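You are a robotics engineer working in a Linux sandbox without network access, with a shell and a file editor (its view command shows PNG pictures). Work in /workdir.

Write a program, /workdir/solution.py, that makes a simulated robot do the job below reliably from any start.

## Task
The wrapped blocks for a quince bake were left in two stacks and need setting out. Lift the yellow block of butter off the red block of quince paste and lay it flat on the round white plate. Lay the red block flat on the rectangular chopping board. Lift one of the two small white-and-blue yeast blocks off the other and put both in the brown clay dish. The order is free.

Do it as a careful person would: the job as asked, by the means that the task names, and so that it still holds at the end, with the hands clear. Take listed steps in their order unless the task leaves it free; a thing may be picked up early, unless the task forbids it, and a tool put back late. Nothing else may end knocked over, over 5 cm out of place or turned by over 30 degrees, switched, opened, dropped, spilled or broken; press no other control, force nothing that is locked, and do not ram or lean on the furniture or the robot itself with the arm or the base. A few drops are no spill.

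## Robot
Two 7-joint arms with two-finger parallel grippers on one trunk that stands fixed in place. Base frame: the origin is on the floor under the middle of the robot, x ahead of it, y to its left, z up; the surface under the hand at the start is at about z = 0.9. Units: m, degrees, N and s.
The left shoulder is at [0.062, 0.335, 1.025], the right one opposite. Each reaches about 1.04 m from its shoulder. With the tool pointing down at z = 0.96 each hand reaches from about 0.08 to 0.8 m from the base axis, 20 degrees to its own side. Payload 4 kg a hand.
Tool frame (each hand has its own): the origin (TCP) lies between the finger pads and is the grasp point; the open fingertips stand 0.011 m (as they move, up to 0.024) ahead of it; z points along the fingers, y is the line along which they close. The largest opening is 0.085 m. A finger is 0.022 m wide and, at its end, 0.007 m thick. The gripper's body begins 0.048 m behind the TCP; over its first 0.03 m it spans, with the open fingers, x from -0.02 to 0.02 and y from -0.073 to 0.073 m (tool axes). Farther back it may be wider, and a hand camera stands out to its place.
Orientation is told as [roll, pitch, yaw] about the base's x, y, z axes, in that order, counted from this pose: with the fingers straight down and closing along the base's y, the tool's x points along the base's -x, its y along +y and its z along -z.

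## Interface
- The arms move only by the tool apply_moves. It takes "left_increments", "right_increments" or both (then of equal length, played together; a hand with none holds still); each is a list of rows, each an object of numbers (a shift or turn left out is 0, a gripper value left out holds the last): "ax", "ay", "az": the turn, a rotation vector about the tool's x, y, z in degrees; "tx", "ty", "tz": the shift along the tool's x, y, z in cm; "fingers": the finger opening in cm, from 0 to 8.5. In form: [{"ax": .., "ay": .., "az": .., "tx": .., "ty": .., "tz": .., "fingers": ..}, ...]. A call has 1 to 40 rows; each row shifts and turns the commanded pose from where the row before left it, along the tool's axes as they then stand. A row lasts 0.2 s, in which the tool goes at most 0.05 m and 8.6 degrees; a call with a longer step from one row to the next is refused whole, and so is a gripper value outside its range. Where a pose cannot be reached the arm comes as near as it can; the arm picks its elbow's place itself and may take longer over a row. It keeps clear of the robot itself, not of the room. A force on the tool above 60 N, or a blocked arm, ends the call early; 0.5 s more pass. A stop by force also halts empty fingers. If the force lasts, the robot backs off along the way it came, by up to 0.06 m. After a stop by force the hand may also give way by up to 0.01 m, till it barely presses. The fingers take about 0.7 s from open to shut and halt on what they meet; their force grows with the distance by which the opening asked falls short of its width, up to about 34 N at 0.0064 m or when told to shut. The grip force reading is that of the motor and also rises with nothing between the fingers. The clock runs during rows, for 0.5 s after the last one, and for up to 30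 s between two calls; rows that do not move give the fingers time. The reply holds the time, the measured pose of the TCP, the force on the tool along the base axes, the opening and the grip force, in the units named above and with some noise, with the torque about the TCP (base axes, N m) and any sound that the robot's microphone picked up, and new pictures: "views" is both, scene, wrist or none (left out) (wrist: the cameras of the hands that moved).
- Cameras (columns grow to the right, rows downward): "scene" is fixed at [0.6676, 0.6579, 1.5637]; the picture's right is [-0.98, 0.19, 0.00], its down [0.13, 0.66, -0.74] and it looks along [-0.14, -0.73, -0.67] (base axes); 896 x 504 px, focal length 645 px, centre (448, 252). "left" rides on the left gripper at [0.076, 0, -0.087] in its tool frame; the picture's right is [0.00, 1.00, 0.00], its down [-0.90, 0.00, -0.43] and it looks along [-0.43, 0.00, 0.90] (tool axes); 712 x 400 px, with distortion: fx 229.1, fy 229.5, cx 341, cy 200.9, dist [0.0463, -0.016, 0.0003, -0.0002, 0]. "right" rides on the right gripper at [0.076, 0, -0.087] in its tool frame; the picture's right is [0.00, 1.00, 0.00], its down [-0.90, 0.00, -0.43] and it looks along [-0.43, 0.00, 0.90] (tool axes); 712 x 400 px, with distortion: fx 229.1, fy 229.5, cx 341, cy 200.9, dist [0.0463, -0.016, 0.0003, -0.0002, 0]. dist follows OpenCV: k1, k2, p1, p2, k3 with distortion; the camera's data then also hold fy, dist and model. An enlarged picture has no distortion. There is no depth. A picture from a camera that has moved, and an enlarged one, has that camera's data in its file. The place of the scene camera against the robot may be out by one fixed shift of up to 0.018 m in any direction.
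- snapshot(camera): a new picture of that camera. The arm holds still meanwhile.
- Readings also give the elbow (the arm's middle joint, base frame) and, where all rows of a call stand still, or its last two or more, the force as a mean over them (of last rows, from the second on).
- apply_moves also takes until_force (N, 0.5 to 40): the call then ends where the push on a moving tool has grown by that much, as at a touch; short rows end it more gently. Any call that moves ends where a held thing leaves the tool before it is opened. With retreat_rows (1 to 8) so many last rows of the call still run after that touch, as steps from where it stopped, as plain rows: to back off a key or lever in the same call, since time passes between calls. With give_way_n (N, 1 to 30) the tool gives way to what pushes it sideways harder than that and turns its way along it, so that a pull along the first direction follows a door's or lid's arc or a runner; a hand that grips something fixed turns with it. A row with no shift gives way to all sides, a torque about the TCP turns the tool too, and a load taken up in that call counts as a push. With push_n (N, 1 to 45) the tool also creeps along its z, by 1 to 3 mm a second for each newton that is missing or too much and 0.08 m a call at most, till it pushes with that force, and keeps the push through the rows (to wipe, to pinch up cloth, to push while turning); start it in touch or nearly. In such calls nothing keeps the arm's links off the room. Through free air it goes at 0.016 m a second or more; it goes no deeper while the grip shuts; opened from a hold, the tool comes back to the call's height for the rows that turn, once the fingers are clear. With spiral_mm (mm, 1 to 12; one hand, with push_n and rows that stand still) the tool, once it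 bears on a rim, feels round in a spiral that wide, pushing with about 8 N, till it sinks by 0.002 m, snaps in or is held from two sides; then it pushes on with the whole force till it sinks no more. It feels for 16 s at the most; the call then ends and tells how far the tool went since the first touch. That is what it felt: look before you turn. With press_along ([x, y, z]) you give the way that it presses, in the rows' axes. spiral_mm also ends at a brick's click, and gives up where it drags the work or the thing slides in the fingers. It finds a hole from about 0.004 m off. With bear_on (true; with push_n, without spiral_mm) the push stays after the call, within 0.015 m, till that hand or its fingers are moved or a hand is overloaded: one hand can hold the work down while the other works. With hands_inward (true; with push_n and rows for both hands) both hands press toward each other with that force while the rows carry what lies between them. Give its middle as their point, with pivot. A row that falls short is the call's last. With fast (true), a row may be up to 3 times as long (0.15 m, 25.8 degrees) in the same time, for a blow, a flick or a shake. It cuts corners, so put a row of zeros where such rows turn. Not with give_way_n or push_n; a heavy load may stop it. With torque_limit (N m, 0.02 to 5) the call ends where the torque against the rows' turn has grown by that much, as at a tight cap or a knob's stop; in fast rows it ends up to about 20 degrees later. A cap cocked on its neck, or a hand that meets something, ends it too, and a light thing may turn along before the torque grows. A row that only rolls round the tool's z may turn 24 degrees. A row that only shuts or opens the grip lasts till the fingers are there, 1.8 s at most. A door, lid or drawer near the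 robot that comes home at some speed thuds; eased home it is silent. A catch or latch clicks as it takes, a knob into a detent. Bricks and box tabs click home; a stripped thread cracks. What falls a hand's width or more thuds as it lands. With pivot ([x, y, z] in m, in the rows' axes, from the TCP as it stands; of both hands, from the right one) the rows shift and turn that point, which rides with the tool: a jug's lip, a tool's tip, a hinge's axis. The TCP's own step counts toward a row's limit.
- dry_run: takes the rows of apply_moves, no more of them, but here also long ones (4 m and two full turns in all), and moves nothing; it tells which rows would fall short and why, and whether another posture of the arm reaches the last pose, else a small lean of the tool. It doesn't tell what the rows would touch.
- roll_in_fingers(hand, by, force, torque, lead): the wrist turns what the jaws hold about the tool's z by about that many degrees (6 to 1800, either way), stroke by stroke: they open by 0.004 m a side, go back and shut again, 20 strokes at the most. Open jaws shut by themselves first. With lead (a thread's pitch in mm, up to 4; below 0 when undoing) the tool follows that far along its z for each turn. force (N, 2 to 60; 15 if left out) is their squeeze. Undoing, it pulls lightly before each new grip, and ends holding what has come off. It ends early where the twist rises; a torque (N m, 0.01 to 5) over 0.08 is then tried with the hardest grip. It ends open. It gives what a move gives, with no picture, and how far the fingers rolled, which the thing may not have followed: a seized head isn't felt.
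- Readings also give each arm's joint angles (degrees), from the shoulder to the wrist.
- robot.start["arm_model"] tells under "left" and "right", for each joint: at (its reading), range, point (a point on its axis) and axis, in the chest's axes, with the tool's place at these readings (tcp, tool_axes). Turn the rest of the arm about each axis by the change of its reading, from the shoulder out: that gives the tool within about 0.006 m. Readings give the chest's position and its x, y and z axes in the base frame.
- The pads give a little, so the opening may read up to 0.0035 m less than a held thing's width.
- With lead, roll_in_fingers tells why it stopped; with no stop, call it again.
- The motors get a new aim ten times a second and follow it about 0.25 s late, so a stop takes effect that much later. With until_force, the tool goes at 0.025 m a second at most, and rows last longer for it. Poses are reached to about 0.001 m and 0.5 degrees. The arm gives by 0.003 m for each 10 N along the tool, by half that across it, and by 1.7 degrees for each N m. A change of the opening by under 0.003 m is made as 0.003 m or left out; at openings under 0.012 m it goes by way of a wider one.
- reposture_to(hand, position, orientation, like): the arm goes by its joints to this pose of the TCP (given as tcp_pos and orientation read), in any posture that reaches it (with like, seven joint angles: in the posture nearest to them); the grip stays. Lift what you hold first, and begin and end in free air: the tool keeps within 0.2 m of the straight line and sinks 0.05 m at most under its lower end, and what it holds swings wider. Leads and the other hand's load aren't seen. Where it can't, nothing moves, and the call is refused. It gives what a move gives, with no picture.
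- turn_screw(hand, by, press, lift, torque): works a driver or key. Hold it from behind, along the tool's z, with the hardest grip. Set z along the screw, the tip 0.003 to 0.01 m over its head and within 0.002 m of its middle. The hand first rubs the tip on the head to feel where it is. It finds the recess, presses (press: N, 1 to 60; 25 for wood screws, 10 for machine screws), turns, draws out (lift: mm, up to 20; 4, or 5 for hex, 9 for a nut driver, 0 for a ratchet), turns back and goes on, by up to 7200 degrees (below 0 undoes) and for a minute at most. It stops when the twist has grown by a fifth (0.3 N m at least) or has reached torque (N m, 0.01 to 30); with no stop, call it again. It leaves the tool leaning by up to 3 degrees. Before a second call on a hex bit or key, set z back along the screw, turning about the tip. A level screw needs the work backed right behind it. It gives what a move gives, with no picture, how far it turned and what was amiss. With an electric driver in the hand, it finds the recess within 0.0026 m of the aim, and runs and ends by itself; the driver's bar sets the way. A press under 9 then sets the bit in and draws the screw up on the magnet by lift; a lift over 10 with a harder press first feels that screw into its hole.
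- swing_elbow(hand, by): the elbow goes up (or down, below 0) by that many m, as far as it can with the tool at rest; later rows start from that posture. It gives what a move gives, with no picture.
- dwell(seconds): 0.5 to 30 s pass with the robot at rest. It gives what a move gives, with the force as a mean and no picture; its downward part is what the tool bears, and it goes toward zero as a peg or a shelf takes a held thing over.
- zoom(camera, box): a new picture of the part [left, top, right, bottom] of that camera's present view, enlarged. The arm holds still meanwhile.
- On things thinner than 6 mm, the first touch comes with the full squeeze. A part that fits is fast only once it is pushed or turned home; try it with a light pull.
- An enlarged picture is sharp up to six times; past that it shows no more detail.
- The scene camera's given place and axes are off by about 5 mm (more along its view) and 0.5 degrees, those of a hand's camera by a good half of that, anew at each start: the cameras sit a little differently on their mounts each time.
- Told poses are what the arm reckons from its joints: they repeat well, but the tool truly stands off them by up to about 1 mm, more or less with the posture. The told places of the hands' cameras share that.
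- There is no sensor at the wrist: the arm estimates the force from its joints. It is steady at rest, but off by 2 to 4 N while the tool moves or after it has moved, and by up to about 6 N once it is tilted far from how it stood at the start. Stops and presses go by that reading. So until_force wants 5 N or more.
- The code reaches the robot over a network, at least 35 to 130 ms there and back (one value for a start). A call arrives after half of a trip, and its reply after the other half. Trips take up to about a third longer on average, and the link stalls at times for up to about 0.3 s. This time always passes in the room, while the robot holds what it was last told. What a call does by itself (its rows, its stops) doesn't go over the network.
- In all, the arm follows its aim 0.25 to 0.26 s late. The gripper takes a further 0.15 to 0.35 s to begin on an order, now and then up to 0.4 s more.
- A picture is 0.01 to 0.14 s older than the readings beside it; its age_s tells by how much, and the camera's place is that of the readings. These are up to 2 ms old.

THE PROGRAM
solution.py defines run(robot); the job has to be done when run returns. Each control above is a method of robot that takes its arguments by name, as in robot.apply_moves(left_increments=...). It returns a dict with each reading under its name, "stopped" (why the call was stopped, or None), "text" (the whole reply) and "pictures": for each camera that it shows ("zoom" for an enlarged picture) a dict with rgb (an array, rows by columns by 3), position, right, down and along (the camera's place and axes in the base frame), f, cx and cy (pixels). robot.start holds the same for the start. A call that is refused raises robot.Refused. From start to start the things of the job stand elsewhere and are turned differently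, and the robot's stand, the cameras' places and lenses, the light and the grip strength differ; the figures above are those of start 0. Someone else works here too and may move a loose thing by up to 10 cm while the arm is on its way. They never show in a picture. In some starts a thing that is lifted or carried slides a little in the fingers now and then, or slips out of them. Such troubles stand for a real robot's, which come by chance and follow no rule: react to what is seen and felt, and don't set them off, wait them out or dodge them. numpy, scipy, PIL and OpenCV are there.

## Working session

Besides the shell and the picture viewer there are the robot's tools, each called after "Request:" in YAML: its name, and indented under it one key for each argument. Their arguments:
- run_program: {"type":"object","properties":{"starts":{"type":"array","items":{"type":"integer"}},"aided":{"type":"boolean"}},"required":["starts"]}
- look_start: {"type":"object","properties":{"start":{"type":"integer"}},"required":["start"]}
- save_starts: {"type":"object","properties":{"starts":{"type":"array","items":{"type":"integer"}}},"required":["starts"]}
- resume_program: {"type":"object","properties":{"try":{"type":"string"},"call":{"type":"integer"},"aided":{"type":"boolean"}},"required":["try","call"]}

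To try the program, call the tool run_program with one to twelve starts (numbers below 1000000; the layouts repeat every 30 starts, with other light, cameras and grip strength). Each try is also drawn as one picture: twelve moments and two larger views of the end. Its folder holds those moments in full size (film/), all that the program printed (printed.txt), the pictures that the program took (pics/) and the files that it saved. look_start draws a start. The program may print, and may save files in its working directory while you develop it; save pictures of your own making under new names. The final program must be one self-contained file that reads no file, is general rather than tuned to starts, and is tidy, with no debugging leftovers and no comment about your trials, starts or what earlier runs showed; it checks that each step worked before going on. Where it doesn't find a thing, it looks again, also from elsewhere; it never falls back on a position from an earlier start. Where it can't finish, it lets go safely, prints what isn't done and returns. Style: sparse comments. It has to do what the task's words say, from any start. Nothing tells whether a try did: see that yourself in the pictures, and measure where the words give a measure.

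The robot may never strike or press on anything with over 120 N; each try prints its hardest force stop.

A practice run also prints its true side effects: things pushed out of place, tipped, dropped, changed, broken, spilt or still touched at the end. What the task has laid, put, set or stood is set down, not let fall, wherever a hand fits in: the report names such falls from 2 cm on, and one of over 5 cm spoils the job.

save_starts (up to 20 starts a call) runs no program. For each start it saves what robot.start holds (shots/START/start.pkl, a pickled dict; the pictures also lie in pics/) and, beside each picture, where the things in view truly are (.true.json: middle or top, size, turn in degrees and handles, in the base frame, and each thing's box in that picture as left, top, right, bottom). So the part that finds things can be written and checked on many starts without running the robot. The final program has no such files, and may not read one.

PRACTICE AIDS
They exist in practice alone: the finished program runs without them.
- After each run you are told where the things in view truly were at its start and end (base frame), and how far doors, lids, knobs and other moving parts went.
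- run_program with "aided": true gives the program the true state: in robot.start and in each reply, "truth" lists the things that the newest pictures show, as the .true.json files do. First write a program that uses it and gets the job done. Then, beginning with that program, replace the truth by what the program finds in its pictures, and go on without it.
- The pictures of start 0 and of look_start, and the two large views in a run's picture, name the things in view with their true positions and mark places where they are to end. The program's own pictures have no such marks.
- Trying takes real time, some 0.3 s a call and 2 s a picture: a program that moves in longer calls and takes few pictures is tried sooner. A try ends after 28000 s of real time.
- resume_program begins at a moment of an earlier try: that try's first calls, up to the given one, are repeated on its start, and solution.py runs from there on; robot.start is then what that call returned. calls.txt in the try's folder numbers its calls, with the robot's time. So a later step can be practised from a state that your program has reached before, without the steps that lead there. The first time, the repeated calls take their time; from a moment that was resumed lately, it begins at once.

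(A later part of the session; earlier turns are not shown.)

Request:
run_program:
  starts: [0,11]
  aided: true

```text
start 0: the program ran to its end; ended at 10 s after 2 calls; force stops 0; side effects: none; picture: runs/007_start0/film.png
truly, at the start (base frame, m): butter pack middle [0.58, 0.09, 0.97], turned -90.0 degrees; dessert plate top [0.574, 0.252, 0.904], turned 0.0 degrees; quince paste pack middle [0.58, 0.09, 0.925], turned 0.0 degrees; wooden board middle [0.81, 0.09, 0.909], turned -90.0 degrees; yeast pack middle [0.58, -0.07, 0.952], turned -90.0 degrees; clay dish top [0.751, -0.191, 0.906], turned 156.0 degrees; yeast pack middle [0.58, -0.07, 0.917], turned -90.0 degrees; dessert plate middle [0.574, 0.252, 0.91], turned 0.0 degrees; clay dish middle [0.751, -0.191, 0.921], turned 156.0 degrees
truly, at the end (base frame, m): butter pack middle [0.58, 0.09, 0.97], turned -90.0 degrees; dessert plate top [0.574, 0.252, 0.904], turned 0.0 degrees; quince paste pack middle [0.58, 0.09, 0.925], turned 0.0 degrees; wooden board middle [0.81, 0.09, 0.909], turned -90.0 degrees; yeast pack middle [0.58, -0.07, 0.952], turned -90.0 degrees; clay dish top [0.751, -0.191, 0.906], turned 156.0 degrees; yeast pack middle [0.58, -0.07, 0.917], turned -90.0 degrees; clay dish middle [0.751, -0.191, 0.921], turned 156.0 degrees; dessert plate middle [0.574, 0.252, 0.91], turned 0.0 degrees
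Stopped: the left arm fell short
Not set out: butter, quince, first yeast, second yeast

start 11: the program ran to its end; ended at 10 s after 2 calls; force stops 0; side effects: none; picture: runs/007_start11/film.png
truly, at the start (base frame, m): butter pack middle [0.45, 0.057, 0.97], turned -90.0 degrees; dessert plate top [0.47, 0.392, 0.904], turned -143.0 degrees; quince paste pack middle [0.45, 0.057, 0.925], turned 0.0 degrees; wooden board middle [0.68, 0.057, 0.909], turned -90.0 degrees; yeast pack middle [0.45, -0.103, 0.952], turned -90.0 degrees; clay dish top [0.468, -0.286, 0.906], turned 169.0 degrees; yeast pack middle [0.45, -0.103, 0.917], turned -90.0 degrees; clay dish middle [0.468, -0.286, 0.921], turned 169.0 degrees; soap pump middle [0.804, -0.183, 1.054], slid to -0.0 (shut 0.0, open 0.018); dessert plate middle [0.47, 0.392, 0.91], turned -143.0 degrees; soap dispenser middle [0.814, -0.179, 0.961], turned -70.0 degrees; oil cruet middle [0.815, -0.287, 0.977], turned -90.0 degrees
truly, at the end (base frame, m): butter pack middle [0.45, 0.057, 0.97], turned -90.0 degrees; dessert plate top [0.47, 0.392, 0.904], turned -143.0 degrees; quince paste pack middle [0.45, 0.057, 0.925], turned 0.0 degrees; wooden board middle [0.68, 0.057, 0.909], turned -90.0 degrees; yeast pack middle [0.45, -0.103, 0.952], turned -90.0 degrees; clay dish top [0.468, -0.286, 0.906], turned 169.0 degrees; yeast pack middle [0.45, -0.103, 0.917], turned -90.0 degrees; clay dish middle [0.468, -0.286, 0.921], turned 169.0 degrees; dessert plate middle [0.47, 0.392, 0.91], turned -143.0 degrees; soap pump middle [0.804, -0.183, 1.054], slid to -0.0 (shut 0.0, open 0.018); soap dispenser middle [0.814, -0.179, 0.961], turned -70.0 degrees; oil cruet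 middle [0.815, -0.287, 0.977], turned -90.0 degrees
truly, parts that move: soap pump slides from 0 (shut) to 18 (open) mm: -0 at the start, -0 to -0 on the way, -0 at the end
Stopped: the left arm fell short
Not set out: butter, quince, first yeast, second yeast
```

```bash
cd /workdir && cat runs/007_start0/log.txt && cat src/a_head.py src/b_vision.py
```

```text
   mv l 40  t 8.6 [0.3306, 0.3307, 1.2171] [0.2, -0.2, -39.7] w 0.0851 0.0 F [0.1, -0.6, -0.8] elb [0.026, 0.3321, 1.444] j67 [104.9, -139.2]  
   mv l 5  t 10.1 [0.3301, 0.3498, 1.2212] [0.2, -0.2, 0.4] w 0.0851 0.1 F [0.2, -0.2, -0.5] elb [0.0271, 0.3301, 1.4439] j67 [105.7, -175.4]  
!! Stopped: the left arm fell short
!! Not set out: butter, quince, first yeast, second yeast"""Set out the wrapped blocks: butter on the plate, quince paste on the board, yeast in the dish.

Things are found by fitting their known shapes to their outlines in the hand cameras' pictures.
"""
import itertools
from dataclasses import dataclass, replace
from functools import lru_cache

import cv2
import numpy as np
from scipy.ndimage import maximum_filter
from scipy.spatial.transform import Rotation

COUNTER = 0.9
SIZE = {
    "butter": (0.10, 0.06, 0.04),
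    "quince": (0.11, 0.07, 0.05),
    "yeast": (0.04, 0.035, 0.035),
    "plate": (0.19, 0.19, 0.02),
    "dish": (0.144, 0.144, 0.042),
    "board": (0.28, 0.20, 0.018),
}
PLACE_OF = {"butter": "plate", "quince": "board", "yeast": "dish"}
# Height above the counter by distance from the middle.
PROFILE = {
    "plate": ((0.0, 0.06, 0.085, 0.095), (0.008, 0.009, 0.02, 0.02)),
    "dish": ((0.0, 0.055, 0.066, 0.072), (0.006, 0.006, 0.042, 0.042)),
}
FOOT_RADIUS = {"plate": 0.055, "dish": 0.056}
EDGE_RADIUS = 0.004
INSET = dict(butter=0.0005, quince=0.0005, yeast=0.0003, plate=0.002, dish=0.0005, board=0.002)
UP = np.array([0.0, 0.0, 1.0])
SIGNS = np.array(list(itertools.product((-1.0, 1.0), repeat=3)))


# ---------------------------------------------------------------- shapes

def turn(axis, degrees):
    return Rotation.from_rotvec(np.multiply(axis, degrees), degrees=True).as_matrix()


def wrap(degrees):
    return (degrees + 180) % 360 - 180


def bearing(vector):
    return np.degrees(np.arctan2(vector[1], vector[0]))


def toward(degrees):
    return np.array([np.cos(np.radians(degrees)), np.sin(np.radians(degrees)), 0.0])


def apart(a, b):
    return float(np.hypot(a[0] - b[0], a[1] - b[1]))


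def lattice(low, high, step):
    """Points that fill a box."""
    lines = [np.linspace(a, b, int(np.ceil(abs(b - a) / step)) + 1) for a, b in zip(low, high)]
    return np.stack(np.meshgrid(*lines), -1).reshape(-1, len(lines))


@lru_cache(maxsize=None)
def hull_of(kind, size):
    half = np.array(size) / 2 - np.array([1, 1, 0]) * INSET[kind]
    if kind in PROFILE:
        ring = np.array([toward(a) for a in range(0, 360, 8)])
        return np.vstack([ring * half[0] + UP * half[2], ring * FOOT_RADIUS[kind] - UP * half[2]])
    if kind == "board":
        arc = np.array([toward(a) for a in range(0, 91, 15)])
        return np.vstack([s * (half + 0.02 * (arc - [1, 1, 0])) for s in SIGNS])
    ball = lattice((0, 0, 0), (1, 1, 1), 1)[1:]
    ball /= np.linalg.norm(ball, axis=1, keepdims=True)
    return np.vstack([s * (half + EDGE_RADIUS * (ball - 1)) for s in SIGNS])


@dataclass(eq=False)
class Thing:
    kind: str
    pos: np.ndarray
    rot: np.ndarray
    size: tuple
    match: float = 0.0

    def hull(self):
        return self.pos + hull_of(self.kind, self.size) @ self.rot.T

    @property
    def top(self):
        return self.hull()[:, 2].max()

    @property
    def bottom(self):
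        return self.hull()[:, 2].min()

    @property
    def upright_axis(self):
        return int(np.argmax(abs(self.rot[2])))

    @property
    def tilt(self):
        return np.degrees(np.arccos(min(1.0, abs(self.rot[2]).max())))

    def levelled(self):
        axis = self.rot[:, self.upright_axis]
        fix = Rotation.align_vectors(UP, axis * np.sign(axis[2]))[0].as_matrix()
        return replace(self, rot=fix @ self.rot)

    def gap(self, points):
        """Distance of each point from the thing, below zero inside it."""
        local = (points - self.pos) @ self.rot
        if self.kind in PROFILE:
            radius = np.hypot(local[:, 0], local[:, 1])
            radii, heights = PROFILE[self.kind]
            height = points[:, 2] - COUNTER
            above = height - np.interp(radius, radii, heights)
            inward = np.interp(height, heights[1:3], radii[1:3]) - radius
            on_wall = (height > heights[1]) & (height < heights[2])
            above = np.where(on_wall, np.minimum(height - heights[1], inward), above)
            return np.maximum(above, radius - radii[-1])
        excess = abs(local) - np.array(self.size) / 2
        return np.linalg.norm(np.maximum(excess, 0), axis=1) + np.minimum(excess.max(1), 0)


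def fingertip_lead(opening):
    """How far the fingertips stand ahead of the TCP."""
    return np.sqrt(0.057 ** 2 - max(opening / 2 - 0.005, 0) ** 2) - 0.033


def hand_boxes(opening):
    """Fingers, their links, the gripper's body and the camera as boxes in the tool's frame."""
    inner, tip = opening / 2, fingertip_lead(opening)
    boxes = []
    for s in (-1, 1):
        boxes += [((-0.011, s * inner, tip - 0.02), (0.011, s * (inner + 0.008), tip)),
                  ((-0.013, s * inner, tip - 0.04), (0.013, s * (inner + 0.015), tip - 0.02)),
                  ((-0.02, s * (inner + 0.003), -0.048), (0.02, s * (inner + 0.03), tip - 0.045))]
    return boxes + [((-0.02, -0.073, -0.078), (0.02, 0.073, -0.048)),
                    ((-0.065, -0.045, -0.16), (0.1, 0.045, -0.08))]


# ---------------------------------------------------------------- vision

GOOD_MATCH = 0.7
# How far a fit may shift (m) and turn (rad) a thing, along and about three axes.
SLIDING = (0.05, 0.05, 1e-5, 1e-5, 1e-5, 1.0)
LEVEL = (0.05, 0.05, 0.02, 1e-5, 1e-5, 1.0)
FREE = (0.05, 0.05, 0.02, 0.3, 0.3, 1.0)
IN_FINGERS = (0.02, 0.001, 0.02, 0.002, 0.05, 0.01)


def ramp(x, a, b):
    return np.clip((x - a) / (b - a), 0, 1)


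def colour_maps(rgb):
    """For each kind of thing, how well each pixel's colour suits it."""
    hue, sat, val = cv2.split(cv2.cvtColor(rgb, cv2.COLOR_RGB2HSV))

    def hues(low, high, soft):
        return ramp(abs(wrap(hue - (low + high) / 2)), (high - low) / 2 + soft, (high - low) / 2)

    white = ramp(sat, 0.36, 0.24) * ramp(val, 0.45, 0.65)
    blue = hues(218, 236, 6) * ramp(sat, 0.2, 0.3) * ramp(val + sat, 0.85, 1.05)
    pale = ramp(rgb[..., 0], 0.4, 0.6) * hues(215, 420, 20) * ramp(sat, 0.36, 0.24)
    pale = np.maximum(pale, ramp(sat, 0.14, 0.07) * white)
    glaring = ramp(rgb.min(2), 0.9, 0.96) * ramp(rgb[..., 2] - rgb[..., 0], 0.015, 0)
    return {
        "butter": np.maximum(hues(47, 165, 8) * ramp(sat, 0.02, 0.08) * ramp(val, 0.12, 0.22), 0.7 * glaring),
        "quince": hues(-20, 6, 8) * ramp(sat, 0.2, 0.32) * ramp(val, 0.22, 0.36),
        "yeast": np.maximum(np.maximum(pale, blue), white * ramp(rgb[..., 0], 0.6, 0.75)),
        "plate": np.maximum(white, blue),
        "dish": hues(4, 22, 14) * ramp(sat, 0.22, 0.42) * ramp(val, 0.1, 0.25),
        "board": hues(22, 62, 8) * ramp(sat, 0.02, 0.07) * ramp(sat, 0.7, 0.55) * ramp(val, 0.3, 0.45),
    }


class View:
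    """An enlarged (so undistorted) picture, with the hand that took it masked out."""

    def __init__(self, picture, tcp, axes, opening):
        self.eye = np.array(picture["position"])
        self.axes = np.array([picture[k] for k in ("right", "down", "along")])
        self.focal = picture["f"]
        self.centre = np.array([picture["cx"], picture["cy"]]) - 0.5
        self.rgb = cv2.GaussianBlur(picture["rgb"].astype(np.float32) / 255, (0, 0), 0.8)
        self.colours = colour_maps(self.rgb)
        self.clear = np.ones(self.rgb.shape[:2], np.float32)
        for low, high in hand_boxes(opening)[:-1]:
            box = np.add(low, high) / 2 + SIGNS * (abs(np.subtract(high, low)) / 2 + 0.003)
            self.blank(self.clear, tcp + box @ axes.T)

    def project(self, points):
        local = (points - self.eye) @ self.axes.T
        depth = np.maximum(local[:, 2], 0.005)
        return local[:, :2] / depth[:, None] * self.focal + self.centre, depth

    def blank(self, mask, points):
        cv2.fillConvexPoly(mask, cv2.convexHull(self.project(points)[0].astype(np.int32)), 0)

    def visible(self, blocks):
        mask = self.clear.copy()
        for block in blocks:
            self.blank(mask, replace(block, size=tuple(np.add(block.size, 0.005))).hull())
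        return mask

    def from_above(self, image, corner, cell, shape):
        """The image laid onto a level grid whose first cell is at corner."""
        plane = self.axes @ np.column_stack([[cell, 0, 0], [0, cell, 0], corner - self.eye])
        lens = np.array([[self.focal, 0, self.centre[0]], [0, self.focal, self.centre[1]], [0, 0, 1]])
        return cv2.warpPerspective(image, lens @ plane, shape, flags=cv2.INTER_LINEAR | cv2.WARP_INVERSE_MAP)

    def outline(self, thing, count=80):
        """Points along the thing's outline, with their outward normals in the picture."""
        points = thing.hull()
        pixels, depth = self.project(points)
        ring = cv2.convexHull(pixels.astype(np.float32), returnPoints=False)[:, 0]
        ring = np.append(ring, ring[0])
        sides = np.diff(pixels[ring], axis=0)
        lengths = np.linalg.norm(sides, axis=1)
        ends = np.cumsum(lengths)
        at = (np.arange(count) + 0.5) / count * ends[-1]
        side = np.searchsorted(ends, at)
        a, b = ring[side], ring[side + 1]
        share = 1 - (ends[side] - at) / lengths[side]
        share = share * depth[a] / (share * depth[a] + (1 - share) * depth[b])
        normals = sides[side][:, ::-1] * [1, -1] / lengths[side, None]
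        return points[a] + share[:, None] * (points[b] - points[a]), normals

    def edges(self, thing, mask, reach):
        """Seek the thing's edge within reach of each visible outline point.

        Gives the offsets found, their strengths, their slopes by the thing's
        shift and turn, and the size of a pixel there.
        """
        points, normals = self.outline(thing)
        pixels, depth = self.project(points)
        grain = depth / self.focal
        step = max(reach / 12, 0.0004, np.median(grain) / 3)
        half, band = int(np.ceil(reach / step)), max(3, int(0.002 / step))
        along = np.arange(-half - band, half + band + 1) * step
        spots = (pixels[:, None] + normals[:, None] * (along / grain[:, None])[..., None]).astype(np.float32)
        colour, rgb, clear = (cv2.remap(image, spots, None, cv2.INTER_LINEAR)
                              for image in (self.colours[thing.kind], self.rgb, mask))
        mid = np.arange(band, band + 2 * half + 1)
        total = np.cumsum(np.pad(colour, ((0, 0), (1, 0))), axis=1)
        inside = (total[:, mid] - total[:, mid - band]) / band
        outside = (total[:, mid + band + 1] - total[:, mid + 1]) / band
        jump = np.linalg.norm(rgb[:, mid + 2] - rgb[:, mid - 2], axis=2)
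        strength = (0.3 * inside + 0.7 * np.maximum(inside - outside, 0)) * jump / (jump + 0.08)
        strength *= (clear[:, mid - band] > 0.99) & (clear[:, mid + band] > 0.99)
        best = np.argmax(strength * (1 - 0.4 * (along[mid] / reach) ** 2), axis=1)
        seen = clear[:, half:half + 2 * band + 1].min(1) > 0.99
        slant = (normals * (pixels - self.centre)).sum(1) / self.focal
        push = np.column_stack([normals, -slant]) @ self.axes
        slopes = np.hstack([push, np.cross(points - thing.pos, push)])
        return along[mid][best][seen], strength[np.arange(len(best)), best][seen], slopes[seen], grain[seen]


def fit(thing, views, slack, others=(), axes=np.eye(3), reaches=(0.014, 0.014, 0.009, 0.006, 0.004, 0.003, 0.003)):
    """Move the thing, as far as slack allows, till its outline lies on the pictures' edges."""
    masks = [view.visible([b for b in others if hides(b, thing, view)]) for view in views]
    basis = np.kron(np.eye(2), axes)
    prior = basis @ np.diag((0.002 / np.array(slack)) ** 2) @ basis.T
    moved = np.zeros(6)
    for reach in reaches:
        offset, strength, slopes, _ = map(np.concatenate, zip(*(
            view.edges(thing, mask, reach) for view, mask in zip(views, masks))))
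        step = np.zeros(6)
        for scale in (reach, reach / 2, reach / 4):
            weight = strength / (1 + ((offset - slopes @ step) / scale) ** 2) ** 2
            weighted = slopes.T * weight
            step = np.linalg.solve(weighted @ slopes + prior, weighted @ offset - prior @ moved)
        moved += step
        thing = replace(thing, pos=thing.pos + step[:3], rot=Rotation.from_rotvec(step[3:]).as_matrix() @ thing.rot)
    return replace(thing, match=min(match(thing, view, mask) for view, mask in zip(views, masks)))


def hides(block, thing, view):
    nearer = np.linalg.norm(block.pos - view.eye) < np.linalg.norm(thing.pos - view.eye)
    return block.kind in PLACE_OF and (nearer or thing.kind not in PLACE_OF)


def match(thing, view, mask):
    """The share of the visible outline that lies on a clear edge."""
    offset, strength, _, grain = view.edges(thing, mask, 0.004)
    tolerance = 0.0015 + grain + 0.005 * thing.size[0]
    return float((ramp(strength, 0.1, 0.5) * np.exp(-(offset / tolerance) ** 2)).sum() / max(len(offset), 28))


def rests(kind):
    """Size and turn for each way in which a thing of this kind may lie."""
    size = SIZE[kind]
    ways = [(size, np.eye(3))]
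    if kind in PLACE_OF:
        on_side = (size, turn((1, 0, 0), 90))
        stacked = (size[:2] + (2 * size[2],), np.eye(3))
        ways += [stacked if kind == "yeast" else on_side, (size, turn((0, 1, 0), 90))]
    return ways


def stencil(kind, length, width, yaw, cell):
    """Weights that reward the thing's colour just inside its top's rim and punish it just outside."""
    line = np.arange(-int(length / cell * 0.7) - 4, int(length / cell * 0.7) + 5) * cell
    x, y = np.meshgrid(line, line)
    if kind in PROFILE:
        out = np.hypot(x, y) - length / 2
    else:
        c, s, _ = toward(yaw)
        out = np.maximum(abs(c * x + s * y) - length / 2, abs(c * y - s * x) - width / 2)
    inner, outer = (out < 0) & (out > -0.016), (out > 0.002) & (out < 0.012)
    return (inner / inner.sum() - 0.6 * outer / outer.sum()).astype(np.float32)


def guesses(kind, views, middle, span, others):
    """The likeliest poses within span of middle, judged by colour alone."""
    cell = 0.003 if kind in PLACE_OF else 0.005
    cells = int(2 * span / cell)
    floors = {"butter": (0.005, 0.03, 0.05), "quince": (0.0, 0.018), "yeast": (0.003, 0.025)}.get(kind, (0.0,))
    found = []
    for (size, rot), floor in itertools.product(rests(kind), floors):
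        length, width, height = abs(rot) @ size
        corner = np.array([middle[0] - span, middle[1] - span, COUNTER + floor + height])
        cover = [b for b in others if b.kind in PLACE_OF and (kind not in PLACE_OF or b.top > corner[2] - 0.01)]
        evidence = sum(view.from_above((view.colours[kind] - 0.4) * view.visible(cover), corner, cell, (cells, cells))
                       for view in views)
        yaws = [0] if kind in PROFILE else range(0, 180, 10 if kind == "board" else 15)
        scores = np.array([cv2.filter2D(evidence, -1, stencil(kind, max(length, width), min(length, width), yaw, cell),
                                        borderType=cv2.BORDER_CONSTANT) for yaw in yaws])
        best = scores.max(0)
        peaks = np.argwhere((best == maximum_filter(best, 15)) & (best > 0.08 * len(views)))
        for row, col in sorted(peaks, key=lambda p: -best[p[0], p[1]])[:3]:
            pos = corner + [col * cell, row * cell, -height / 2]
            yaw = yaws[scores[:, row, col].argmax()] + (90 if width > length else 0)
            found.append((best[row, col], Thing(kind, pos, turn(UP, yaw) @ rot, size)))
    return [thing for _, thing in sorted(found, key=lambda f: -f[0])[:10]]
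```

```bash
cd /workdir && cat src/c_arm.py src/d_plan.py
```

```text
# ---------------------------------------------------------------- arms

DOWN = np.diag([1.0, -1.0, -1.0])
FULL_OPENING = 0.085
SAFE_HEIGHT = 1.035
UPPER_ARM, FOREARM, WRIST_TO_TCP = 0.421, 0.314, 0.31
CAMERA_LEAN = 25


class Trouble(Exception):
    """A step did not work out; the block has to be looked at afresh."""


def attitude(heading, lean, roll=0.0):
    """Tool axes with the camera on the side of heading and the fingers leaning that way."""
    return Rotation.from_euler("ZYX", [heading, -lean, roll], degrees=True).as_matrix() @ DOWN


def angles_of(rot, near):
    heading, pitch, roll = Rotation.from_matrix(rot @ DOWN).as_euler("ZYX", degrees=True)
    return np.array([near + wrap(heading - near), -pitch, roll])


def backed(pos, rot, distance):
    return pos - rot[:, 2] * distance, rot


def raised(pos, rot, height):
    """The pose drawn back along the fingers till the TCP is at least that high."""
    return backed(pos, rot, max(0.0, height - pos[2]) / max(-rot[2, 2], 0.5))


class Arm:
    def __init__(self, robot, side):
        self.robot, self.side = robot, side
        sign = 1 if side == "left" else -1
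        self.shoulder = np.array([0.062, 0.335 * sign, 1.025])
        self.rest = np.array([0.3, 0.35 * sign, 1.28]), attitude(-12 * sign, 38)
        self.angles = np.array([-sign * robot.start[side + "_joint angles"][6], 0, 0])
        self.read(robot.start)
        self.lens = robot.start["pictures"][side]
        self.eye = self.rot.T @ (self.lens["position"] - self.pos)
        self.eye_axes = np.array([self.lens[k] for k in ("right", "down", "along")]) @ self.rot

    def read(self, reply):
        self.pos = np.array(reply[self.side + "_tcp_pos"])
        turned = Rotation.from_euler("xyz", reply[self.side + "_orientation"], degrees=True)
        self.rot = turned.as_matrix() @ np.diag([-1.0, 1.0, -1.0])
        self.angles = angles_of(self.rot, self.angles[0])
        self.opening = reply[self.side + "_gripper_width"]
        self.squeeze = reply[self.side + "_gripper_force"]

    def strain(self, pos, rot):
        """Zero for an easy pose, more near the arm's limits, infinite beyond them."""
        to_wrist = pos - WRIST_TO_TCP * rot[:, 2] - self.shoulder
        span = np.linalg.norm(to_wrist)
        twist = abs(wrap(bearing(rot[:, 0]) - bearing(to_wrist)))
        if not 0.29 < span < 0.718 or twist > 140:
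            return np.inf
        droop = np.arccos((span ** 2 + FOREARM ** 2 - UPPER_ARM ** 2) / (2 * span * FOREARM))
        slope = np.arcsin(to_wrist[2] / span) - droop
        forearm = toward(bearing(to_wrist)) * np.cos(slope) + UP * np.sin(slope)
        bend = np.degrees(np.arccos(np.clip(forearm @ rot[:, 2], -1, 1)))
        if bend > 110:
            return np.inf
        return 2 * ramp(span, 0.66, 0.718) ** 2 + ramp(twist, 20, 140) + ramp(bend, 25, 5)

    def play(self, rows, **options):
        for first in range(0, len(rows), 40):
            reply = self.robot.apply_moves(**{self.side + "_increments": rows[first:first + 40]}, **options)
            self.read(reply)
            if reply["stopped"]:
                return reply["stopped"]
        return None

    def move(self, way, step=0.04, touch=None):
        """Go through the poses. With touch (N), stop at a contact and tell whether there was one."""
        rows, pos, angles = [], self.pos, self.angles
        for goal, rot in way:
            shift, swing = goal - pos, angles_of(rot, bearing(goal - self.shoulder)) - angles
            count = int(np.ceil(max(np.linalg.norm(shift) / step, abs(swing).sum() / 8, 1)))
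            for i in range(count):
                before, after = (attitude(*(angles + swing * k / count)) for k in (i, i + 1))
                spin = Rotation.from_matrix(before.T @ after).as_rotvec(degrees=True)
                values = [*(before.T @ shift * 100 / count), *spin]
                rows.append(dict(zip(("tx", "ty", "tz", "ax", "ay", "az"), map(float, values))))
            pos, angles = goal, angles + swing
        stopped = self.play(rows, **({"until_force": touch} if touch else {}))
        if stopped and touch and "left the tool" not in stopped:
            return True
        if stopped:
            raise Trouble(stopped)
        if np.linalg.norm(self.pos - pos) > 0.008 or abs(self.angles - angles).max() > 5:
            raise Trouble(f"the {self.side} arm fell short")
        return False

    def travel(self, pos, rot):
        """Go to a pose by way of a height that clears all the blocks."""
        way = [(pos, rot)]
        if pos[2] < SAFE_HEIGHT - 0.002:
            way.insert(0, raised(pos, rot, SAFE_HEIGHT))
        if self.pos[2] < SAFE_HEIGHT - 0.002:
            way.insert(0, raised(self.pos, self.rot, SAFE_HEIGHT))
        self.move(way)

    def park(self):
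        if np.linalg.norm(self.pos - self.rest[0]) > 0.01 or abs(self.rot - self.rest[1]).max() > 0.05:
            self.travel(*self.rest)

    def set_fingers(self, opening):
        self.play([{"fingers": float(100 * np.clip(opening, 0, FULL_OPENING))}])

    def hover(self, eye):
        """Bring the camera as near to that place as the arm reaches, looking down."""
        heading = bearing(eye - self.shoulder)
        rot = attitude(heading, CAMERA_LEAN)
        pos = eye - rot @ self.eye
        while apart(pos, self.shoulder) > 0.5 and self.strain(pos, rot) > 1:
            pos = pos - 0.01 * toward(heading)
        self.travel(pos, rot)

    def look(self, point, radius):
        """An enlarged picture of what lies within radius of the point."""
        height, width = self.lens["rgb"].shape[:2]
        local = self.eye_axes @ (self.rot.T @ (point - self.pos) - self.eye)
        scale = self.lens["f"] / max(local[2], 0.05)
        half = min(radius * scale / height, 0.5) * np.array([width, height])
        middle = np.clip(local[:2] * scale + [self.lens["cx"], self.lens["cy"]], half, [width, height] - half)
        box = [int(v) for v in (*(middle - half), *(middle + half))]
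        picture = self.robot.zoom(camera=self.side, box=box)["pictures"]["zoom"]
        return View(picture, self.pos, self.rot, self.opening)


# ---------------------------------------------------------------- planning

CARRY_CLEARANCE = 0.035
TIPPING_ROLL = 50


@dataclass
class Grip:
    pos: np.ndarray
    rot: np.ndarray
    width: float
    opening: float = FULL_OPENING


@lru_cache(maxsize=64)
def hand_points(opening):
    boxes = hand_boxes(opening)
    return np.vstack([lattice(low, high, 0.008 if high[2] > -0.03 else 0.02) for low, high in boxes])


def clearance(points, others):
    return min([points[:, 2].min() - COUNTER] + [thing.gap(points).min() for thing in others])


def hand_clearance(pos, rot, width, opening, others):
    """The least room round the hand on its way in or out, and with the fingers shut."""
    states = [(width, 0.0)] + [(opening, back) for back in (0.0, 0.015, 0.03, 0.05)]
    points = np.vstack([hand_points(round(gape, 3)) - UP * back for gape, back in states])
    return clearance(pos + points @ rot.T, [t for t in others if apart(t.pos, pos) < 0.32])


def floor_of(thing):
    """The height at which something rests on or in the thing."""
    return COUNTER + PROFILE[thing.kind][1][1] if thing.kind in PROFILE else thing.top


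def distance_outside(thing, point):
    """How far the point lies outside the thing's footprint, below zero within it."""
    footprint = cv2.convexHull(thing.hull()[:, :2].astype(np.float32))
    return -cv2.pointPolygonTest(footprint, (float(point[0]), float(point[1])), True)


def lies_flat(block):
    return block.kind == "yeast" or block.upright_axis == 2


def lies_in(block, place):
    """Whether the block rests flat and wholly on or in the place."""
    if not lies_flat(block) or block.tilt > 9 or abs(block.bottom - floor_of(place)) > 0.011:
        return False
    if place.kind == "board":
        return all(distance_outside(place, corner) < -0.01 for corner in block.hull()[::7])
    return apart(block.pos, place.pos) < (0.018 if place.kind == "plate" else 0.042)


def grips(block):
    """Ways to take the block from above, each with a cost."""
    k = block.upright_axis
    up = block.rot[:, k] * np.sign(block.rot[2, k])
    height = block.size[k]
    closing = [j for j in range(3) if j != k and block.size[j] < 0.075] if lies_flat(block) else [2]
    for j, sign, lean, shallower in itertools.product(closing, (1, -1), (25, 35, 45, 12, 0), (0, 0.006, 0.012)):
        width, across = block.size[j], sign * block.rot[:, j]
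        ahead = np.cross(up, across)
        cos, sin, _ = toward(lean)
        tip = fingertip_lead(width) * cos + 0.011 * sin
        rise = max(tip + 0.005 - height / 2, height / 2 - 0.034 * cos + 0.02 * sin) + shallower
        if not lies_flat(block):
            rise = height / 2 + tip - 0.028 + shallower / 2
        pos = block.pos + rise * up - 0.5 * rise * sin / cos * ahead
        rot = np.column_stack([ahead, across, -up]) @ turn((0, 1, 0), lean)
        yield abs(lean - CAMERA_LEAN) / 25 + 100 * shallower + 40 * (width - min(block.size)), Grip(pos, rot, width)


def spots(block, place, others):
    """Where the block may be set down: cost, position and the hand's heading."""
    if place.kind == "plate":
        return [(0.0, place.pos, heading) for heading in range(-150, 180, 15)]
    if place.kind == "board":
        square = bearing(place.rot[:, 0])
        return [(15 * nearer + (0.6 if off % 90 else 0), place.pos - [nearer, 0, 0], square + off)
                for nearer in (0, 0.012, 0.024) for off in range(0, 360, 15)]
    mates = [t for t in others if t.kind == "yeast" and apart(t.pos, place.pos) < 0.07]
    found = []
    for side, radius in itertools.product(range(0, 360, 10), (0.02, 0.023, 0.026, 0.029) if mates else (0.023,)):
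        pos = place.pos + radius * toward(side)
        room = 0.056 - np.hypot(radius + 0.019, 0.016)
        for mate in mates:
            rim = lattice((-0.02, -0.019, 0), (0.02, 0.019, 0), 0.007) @ turn(UP, side).T
            room = min(room, mate.gap(rim + [*pos[:2], mate.pos[2]]).min())
        if room > 0.002:
            costs = {180: 0.0, 0: 0.3, 90: 0.8, 270: 0.8} if mates else {0: 0.0, 180: 0.3}
            found += [(cost - 400 * room, pos, side + off) for off, cost in costs.items()]
    return found


def set_downs(arm, block, pos, rot, place, others):
    """Hand poses, each with a cost, that rest a block held so on its place.

    A block that stands on a narrow face is leant over where it stood, to settle flat when let go.
    """
    k = block.upright_axis
    up = rot.T @ block.rot[:, k] * np.sign(block.rot[2, k])
    level = attitude(0, np.degrees(np.arctan2(up[0], -up[2])))
    local = (block.hull() - pos) @ rot
    if lies_flat(block):
        floor = floor_of(place)
        options = [(cost, spot, turn(UP, heading) @ level) for cost, spot, heading in spots(block, place, others)]
    else:
        floor = COUNTER
        options = [(20 * far, block.pos + far * toward(way), turn(UP, heading) @ turn((1, 0, 0), roll) @ level)
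                   for far, way in [(0, 0)] + list(itertools.product((0.05, 0.1), (-90, -45, 0, 45, 90)))
                   for heading in range(-90, 91, 30) for roll in (-TIPPING_ROLL, TIPPING_ROLL)]
    for cost, spot, new_rot in options:
        hull = local @ new_rot.T
        new_pos = np.append(spot[:2] - hull[:, :2].mean(0), floor - hull[:, 2].min())
        cost += max(arm.strain(new_pos, new_rot), arm.strain(new_pos + 0.07 * UP, new_rot))
        if cost < np.inf:
            yield cost, new_pos, new_rot


def best_set_down(arm, block, pos, rot, width, place, others):
    """The cheapest set-down with room for the hand: cost, position and axes, or None."""
    for cost, new_pos, new_rot in sorted(set_downs(arm, block, pos, rot, place, others), key=lambda s: s[0])[:80]:
        if not lies_flat(block):
            spot = new_pos + new_rot @ rot.T @ (block.pos - pos)
            if any(distance_outside(t, spot) < 0.085 for t in others):
                continue
        if hand_clearance(new_pos, new_rot, width, width + 0.01, others) > 0.001:
            return cost, new_pos, new_rot
    return None


def best_grip(arm, block, place, others):
    """The easiest grip with which this arm can both take the block and set it down, or None."""
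    options = [(cost + max(arm.strain(g.pos, g.rot), arm.strain(g.pos + 0.07 * UP, g.rot)), g)
               for cost, g in grips(block)]
    workable = []
    for cost, grip in sorted(options, key=lambda o: o[0]):
        if cost == np.inf or len(workable) == 4:
            break
        for opening in (grip.width + 0.03, grip.width + 0.02, grip.width + 0.011):
            grip.opening = min(opening, FULL_OPENING)
            room = hand_clearance(grip.pos, grip.rot, grip.width, grip.opening, others)
            if room > 0.004:
                break
        set_down = room > 0.0005 and best_set_down(arm, block, grip.pos, grip.rot, grip.width, place, others)
        if set_down:
            workable.append((cost + set_down[0] + 2 * ramp(room, 0.004, 0), grip))
    return min(workable, key=lambda w: w[0])[1] if workable else None


def carry_way(arm, block, pos, rot, others):
    """Poses that take the held block to above pos, low but clear of things even if it slides down."""
    hang = max(arm.pos[2] - block.bottom, 0.025) + CARRY_CLEARANCE
    swing = angles_of(rot, bearing(pos - arm.shoulder)) - arm.angles
    way = []
    for share in np.linspace(0, 1, int(apart(pos, arm.pos) / 0.03) + 2):
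        point = arm.pos + share * (pos - arm.pos)
        point[2] = hang + max([COUNTER] + [t.top for t in others if distance_outside(t, point) < 0.09])
        way.append((point, attitude(*(arm.angles + share * swing))))
    return way
```

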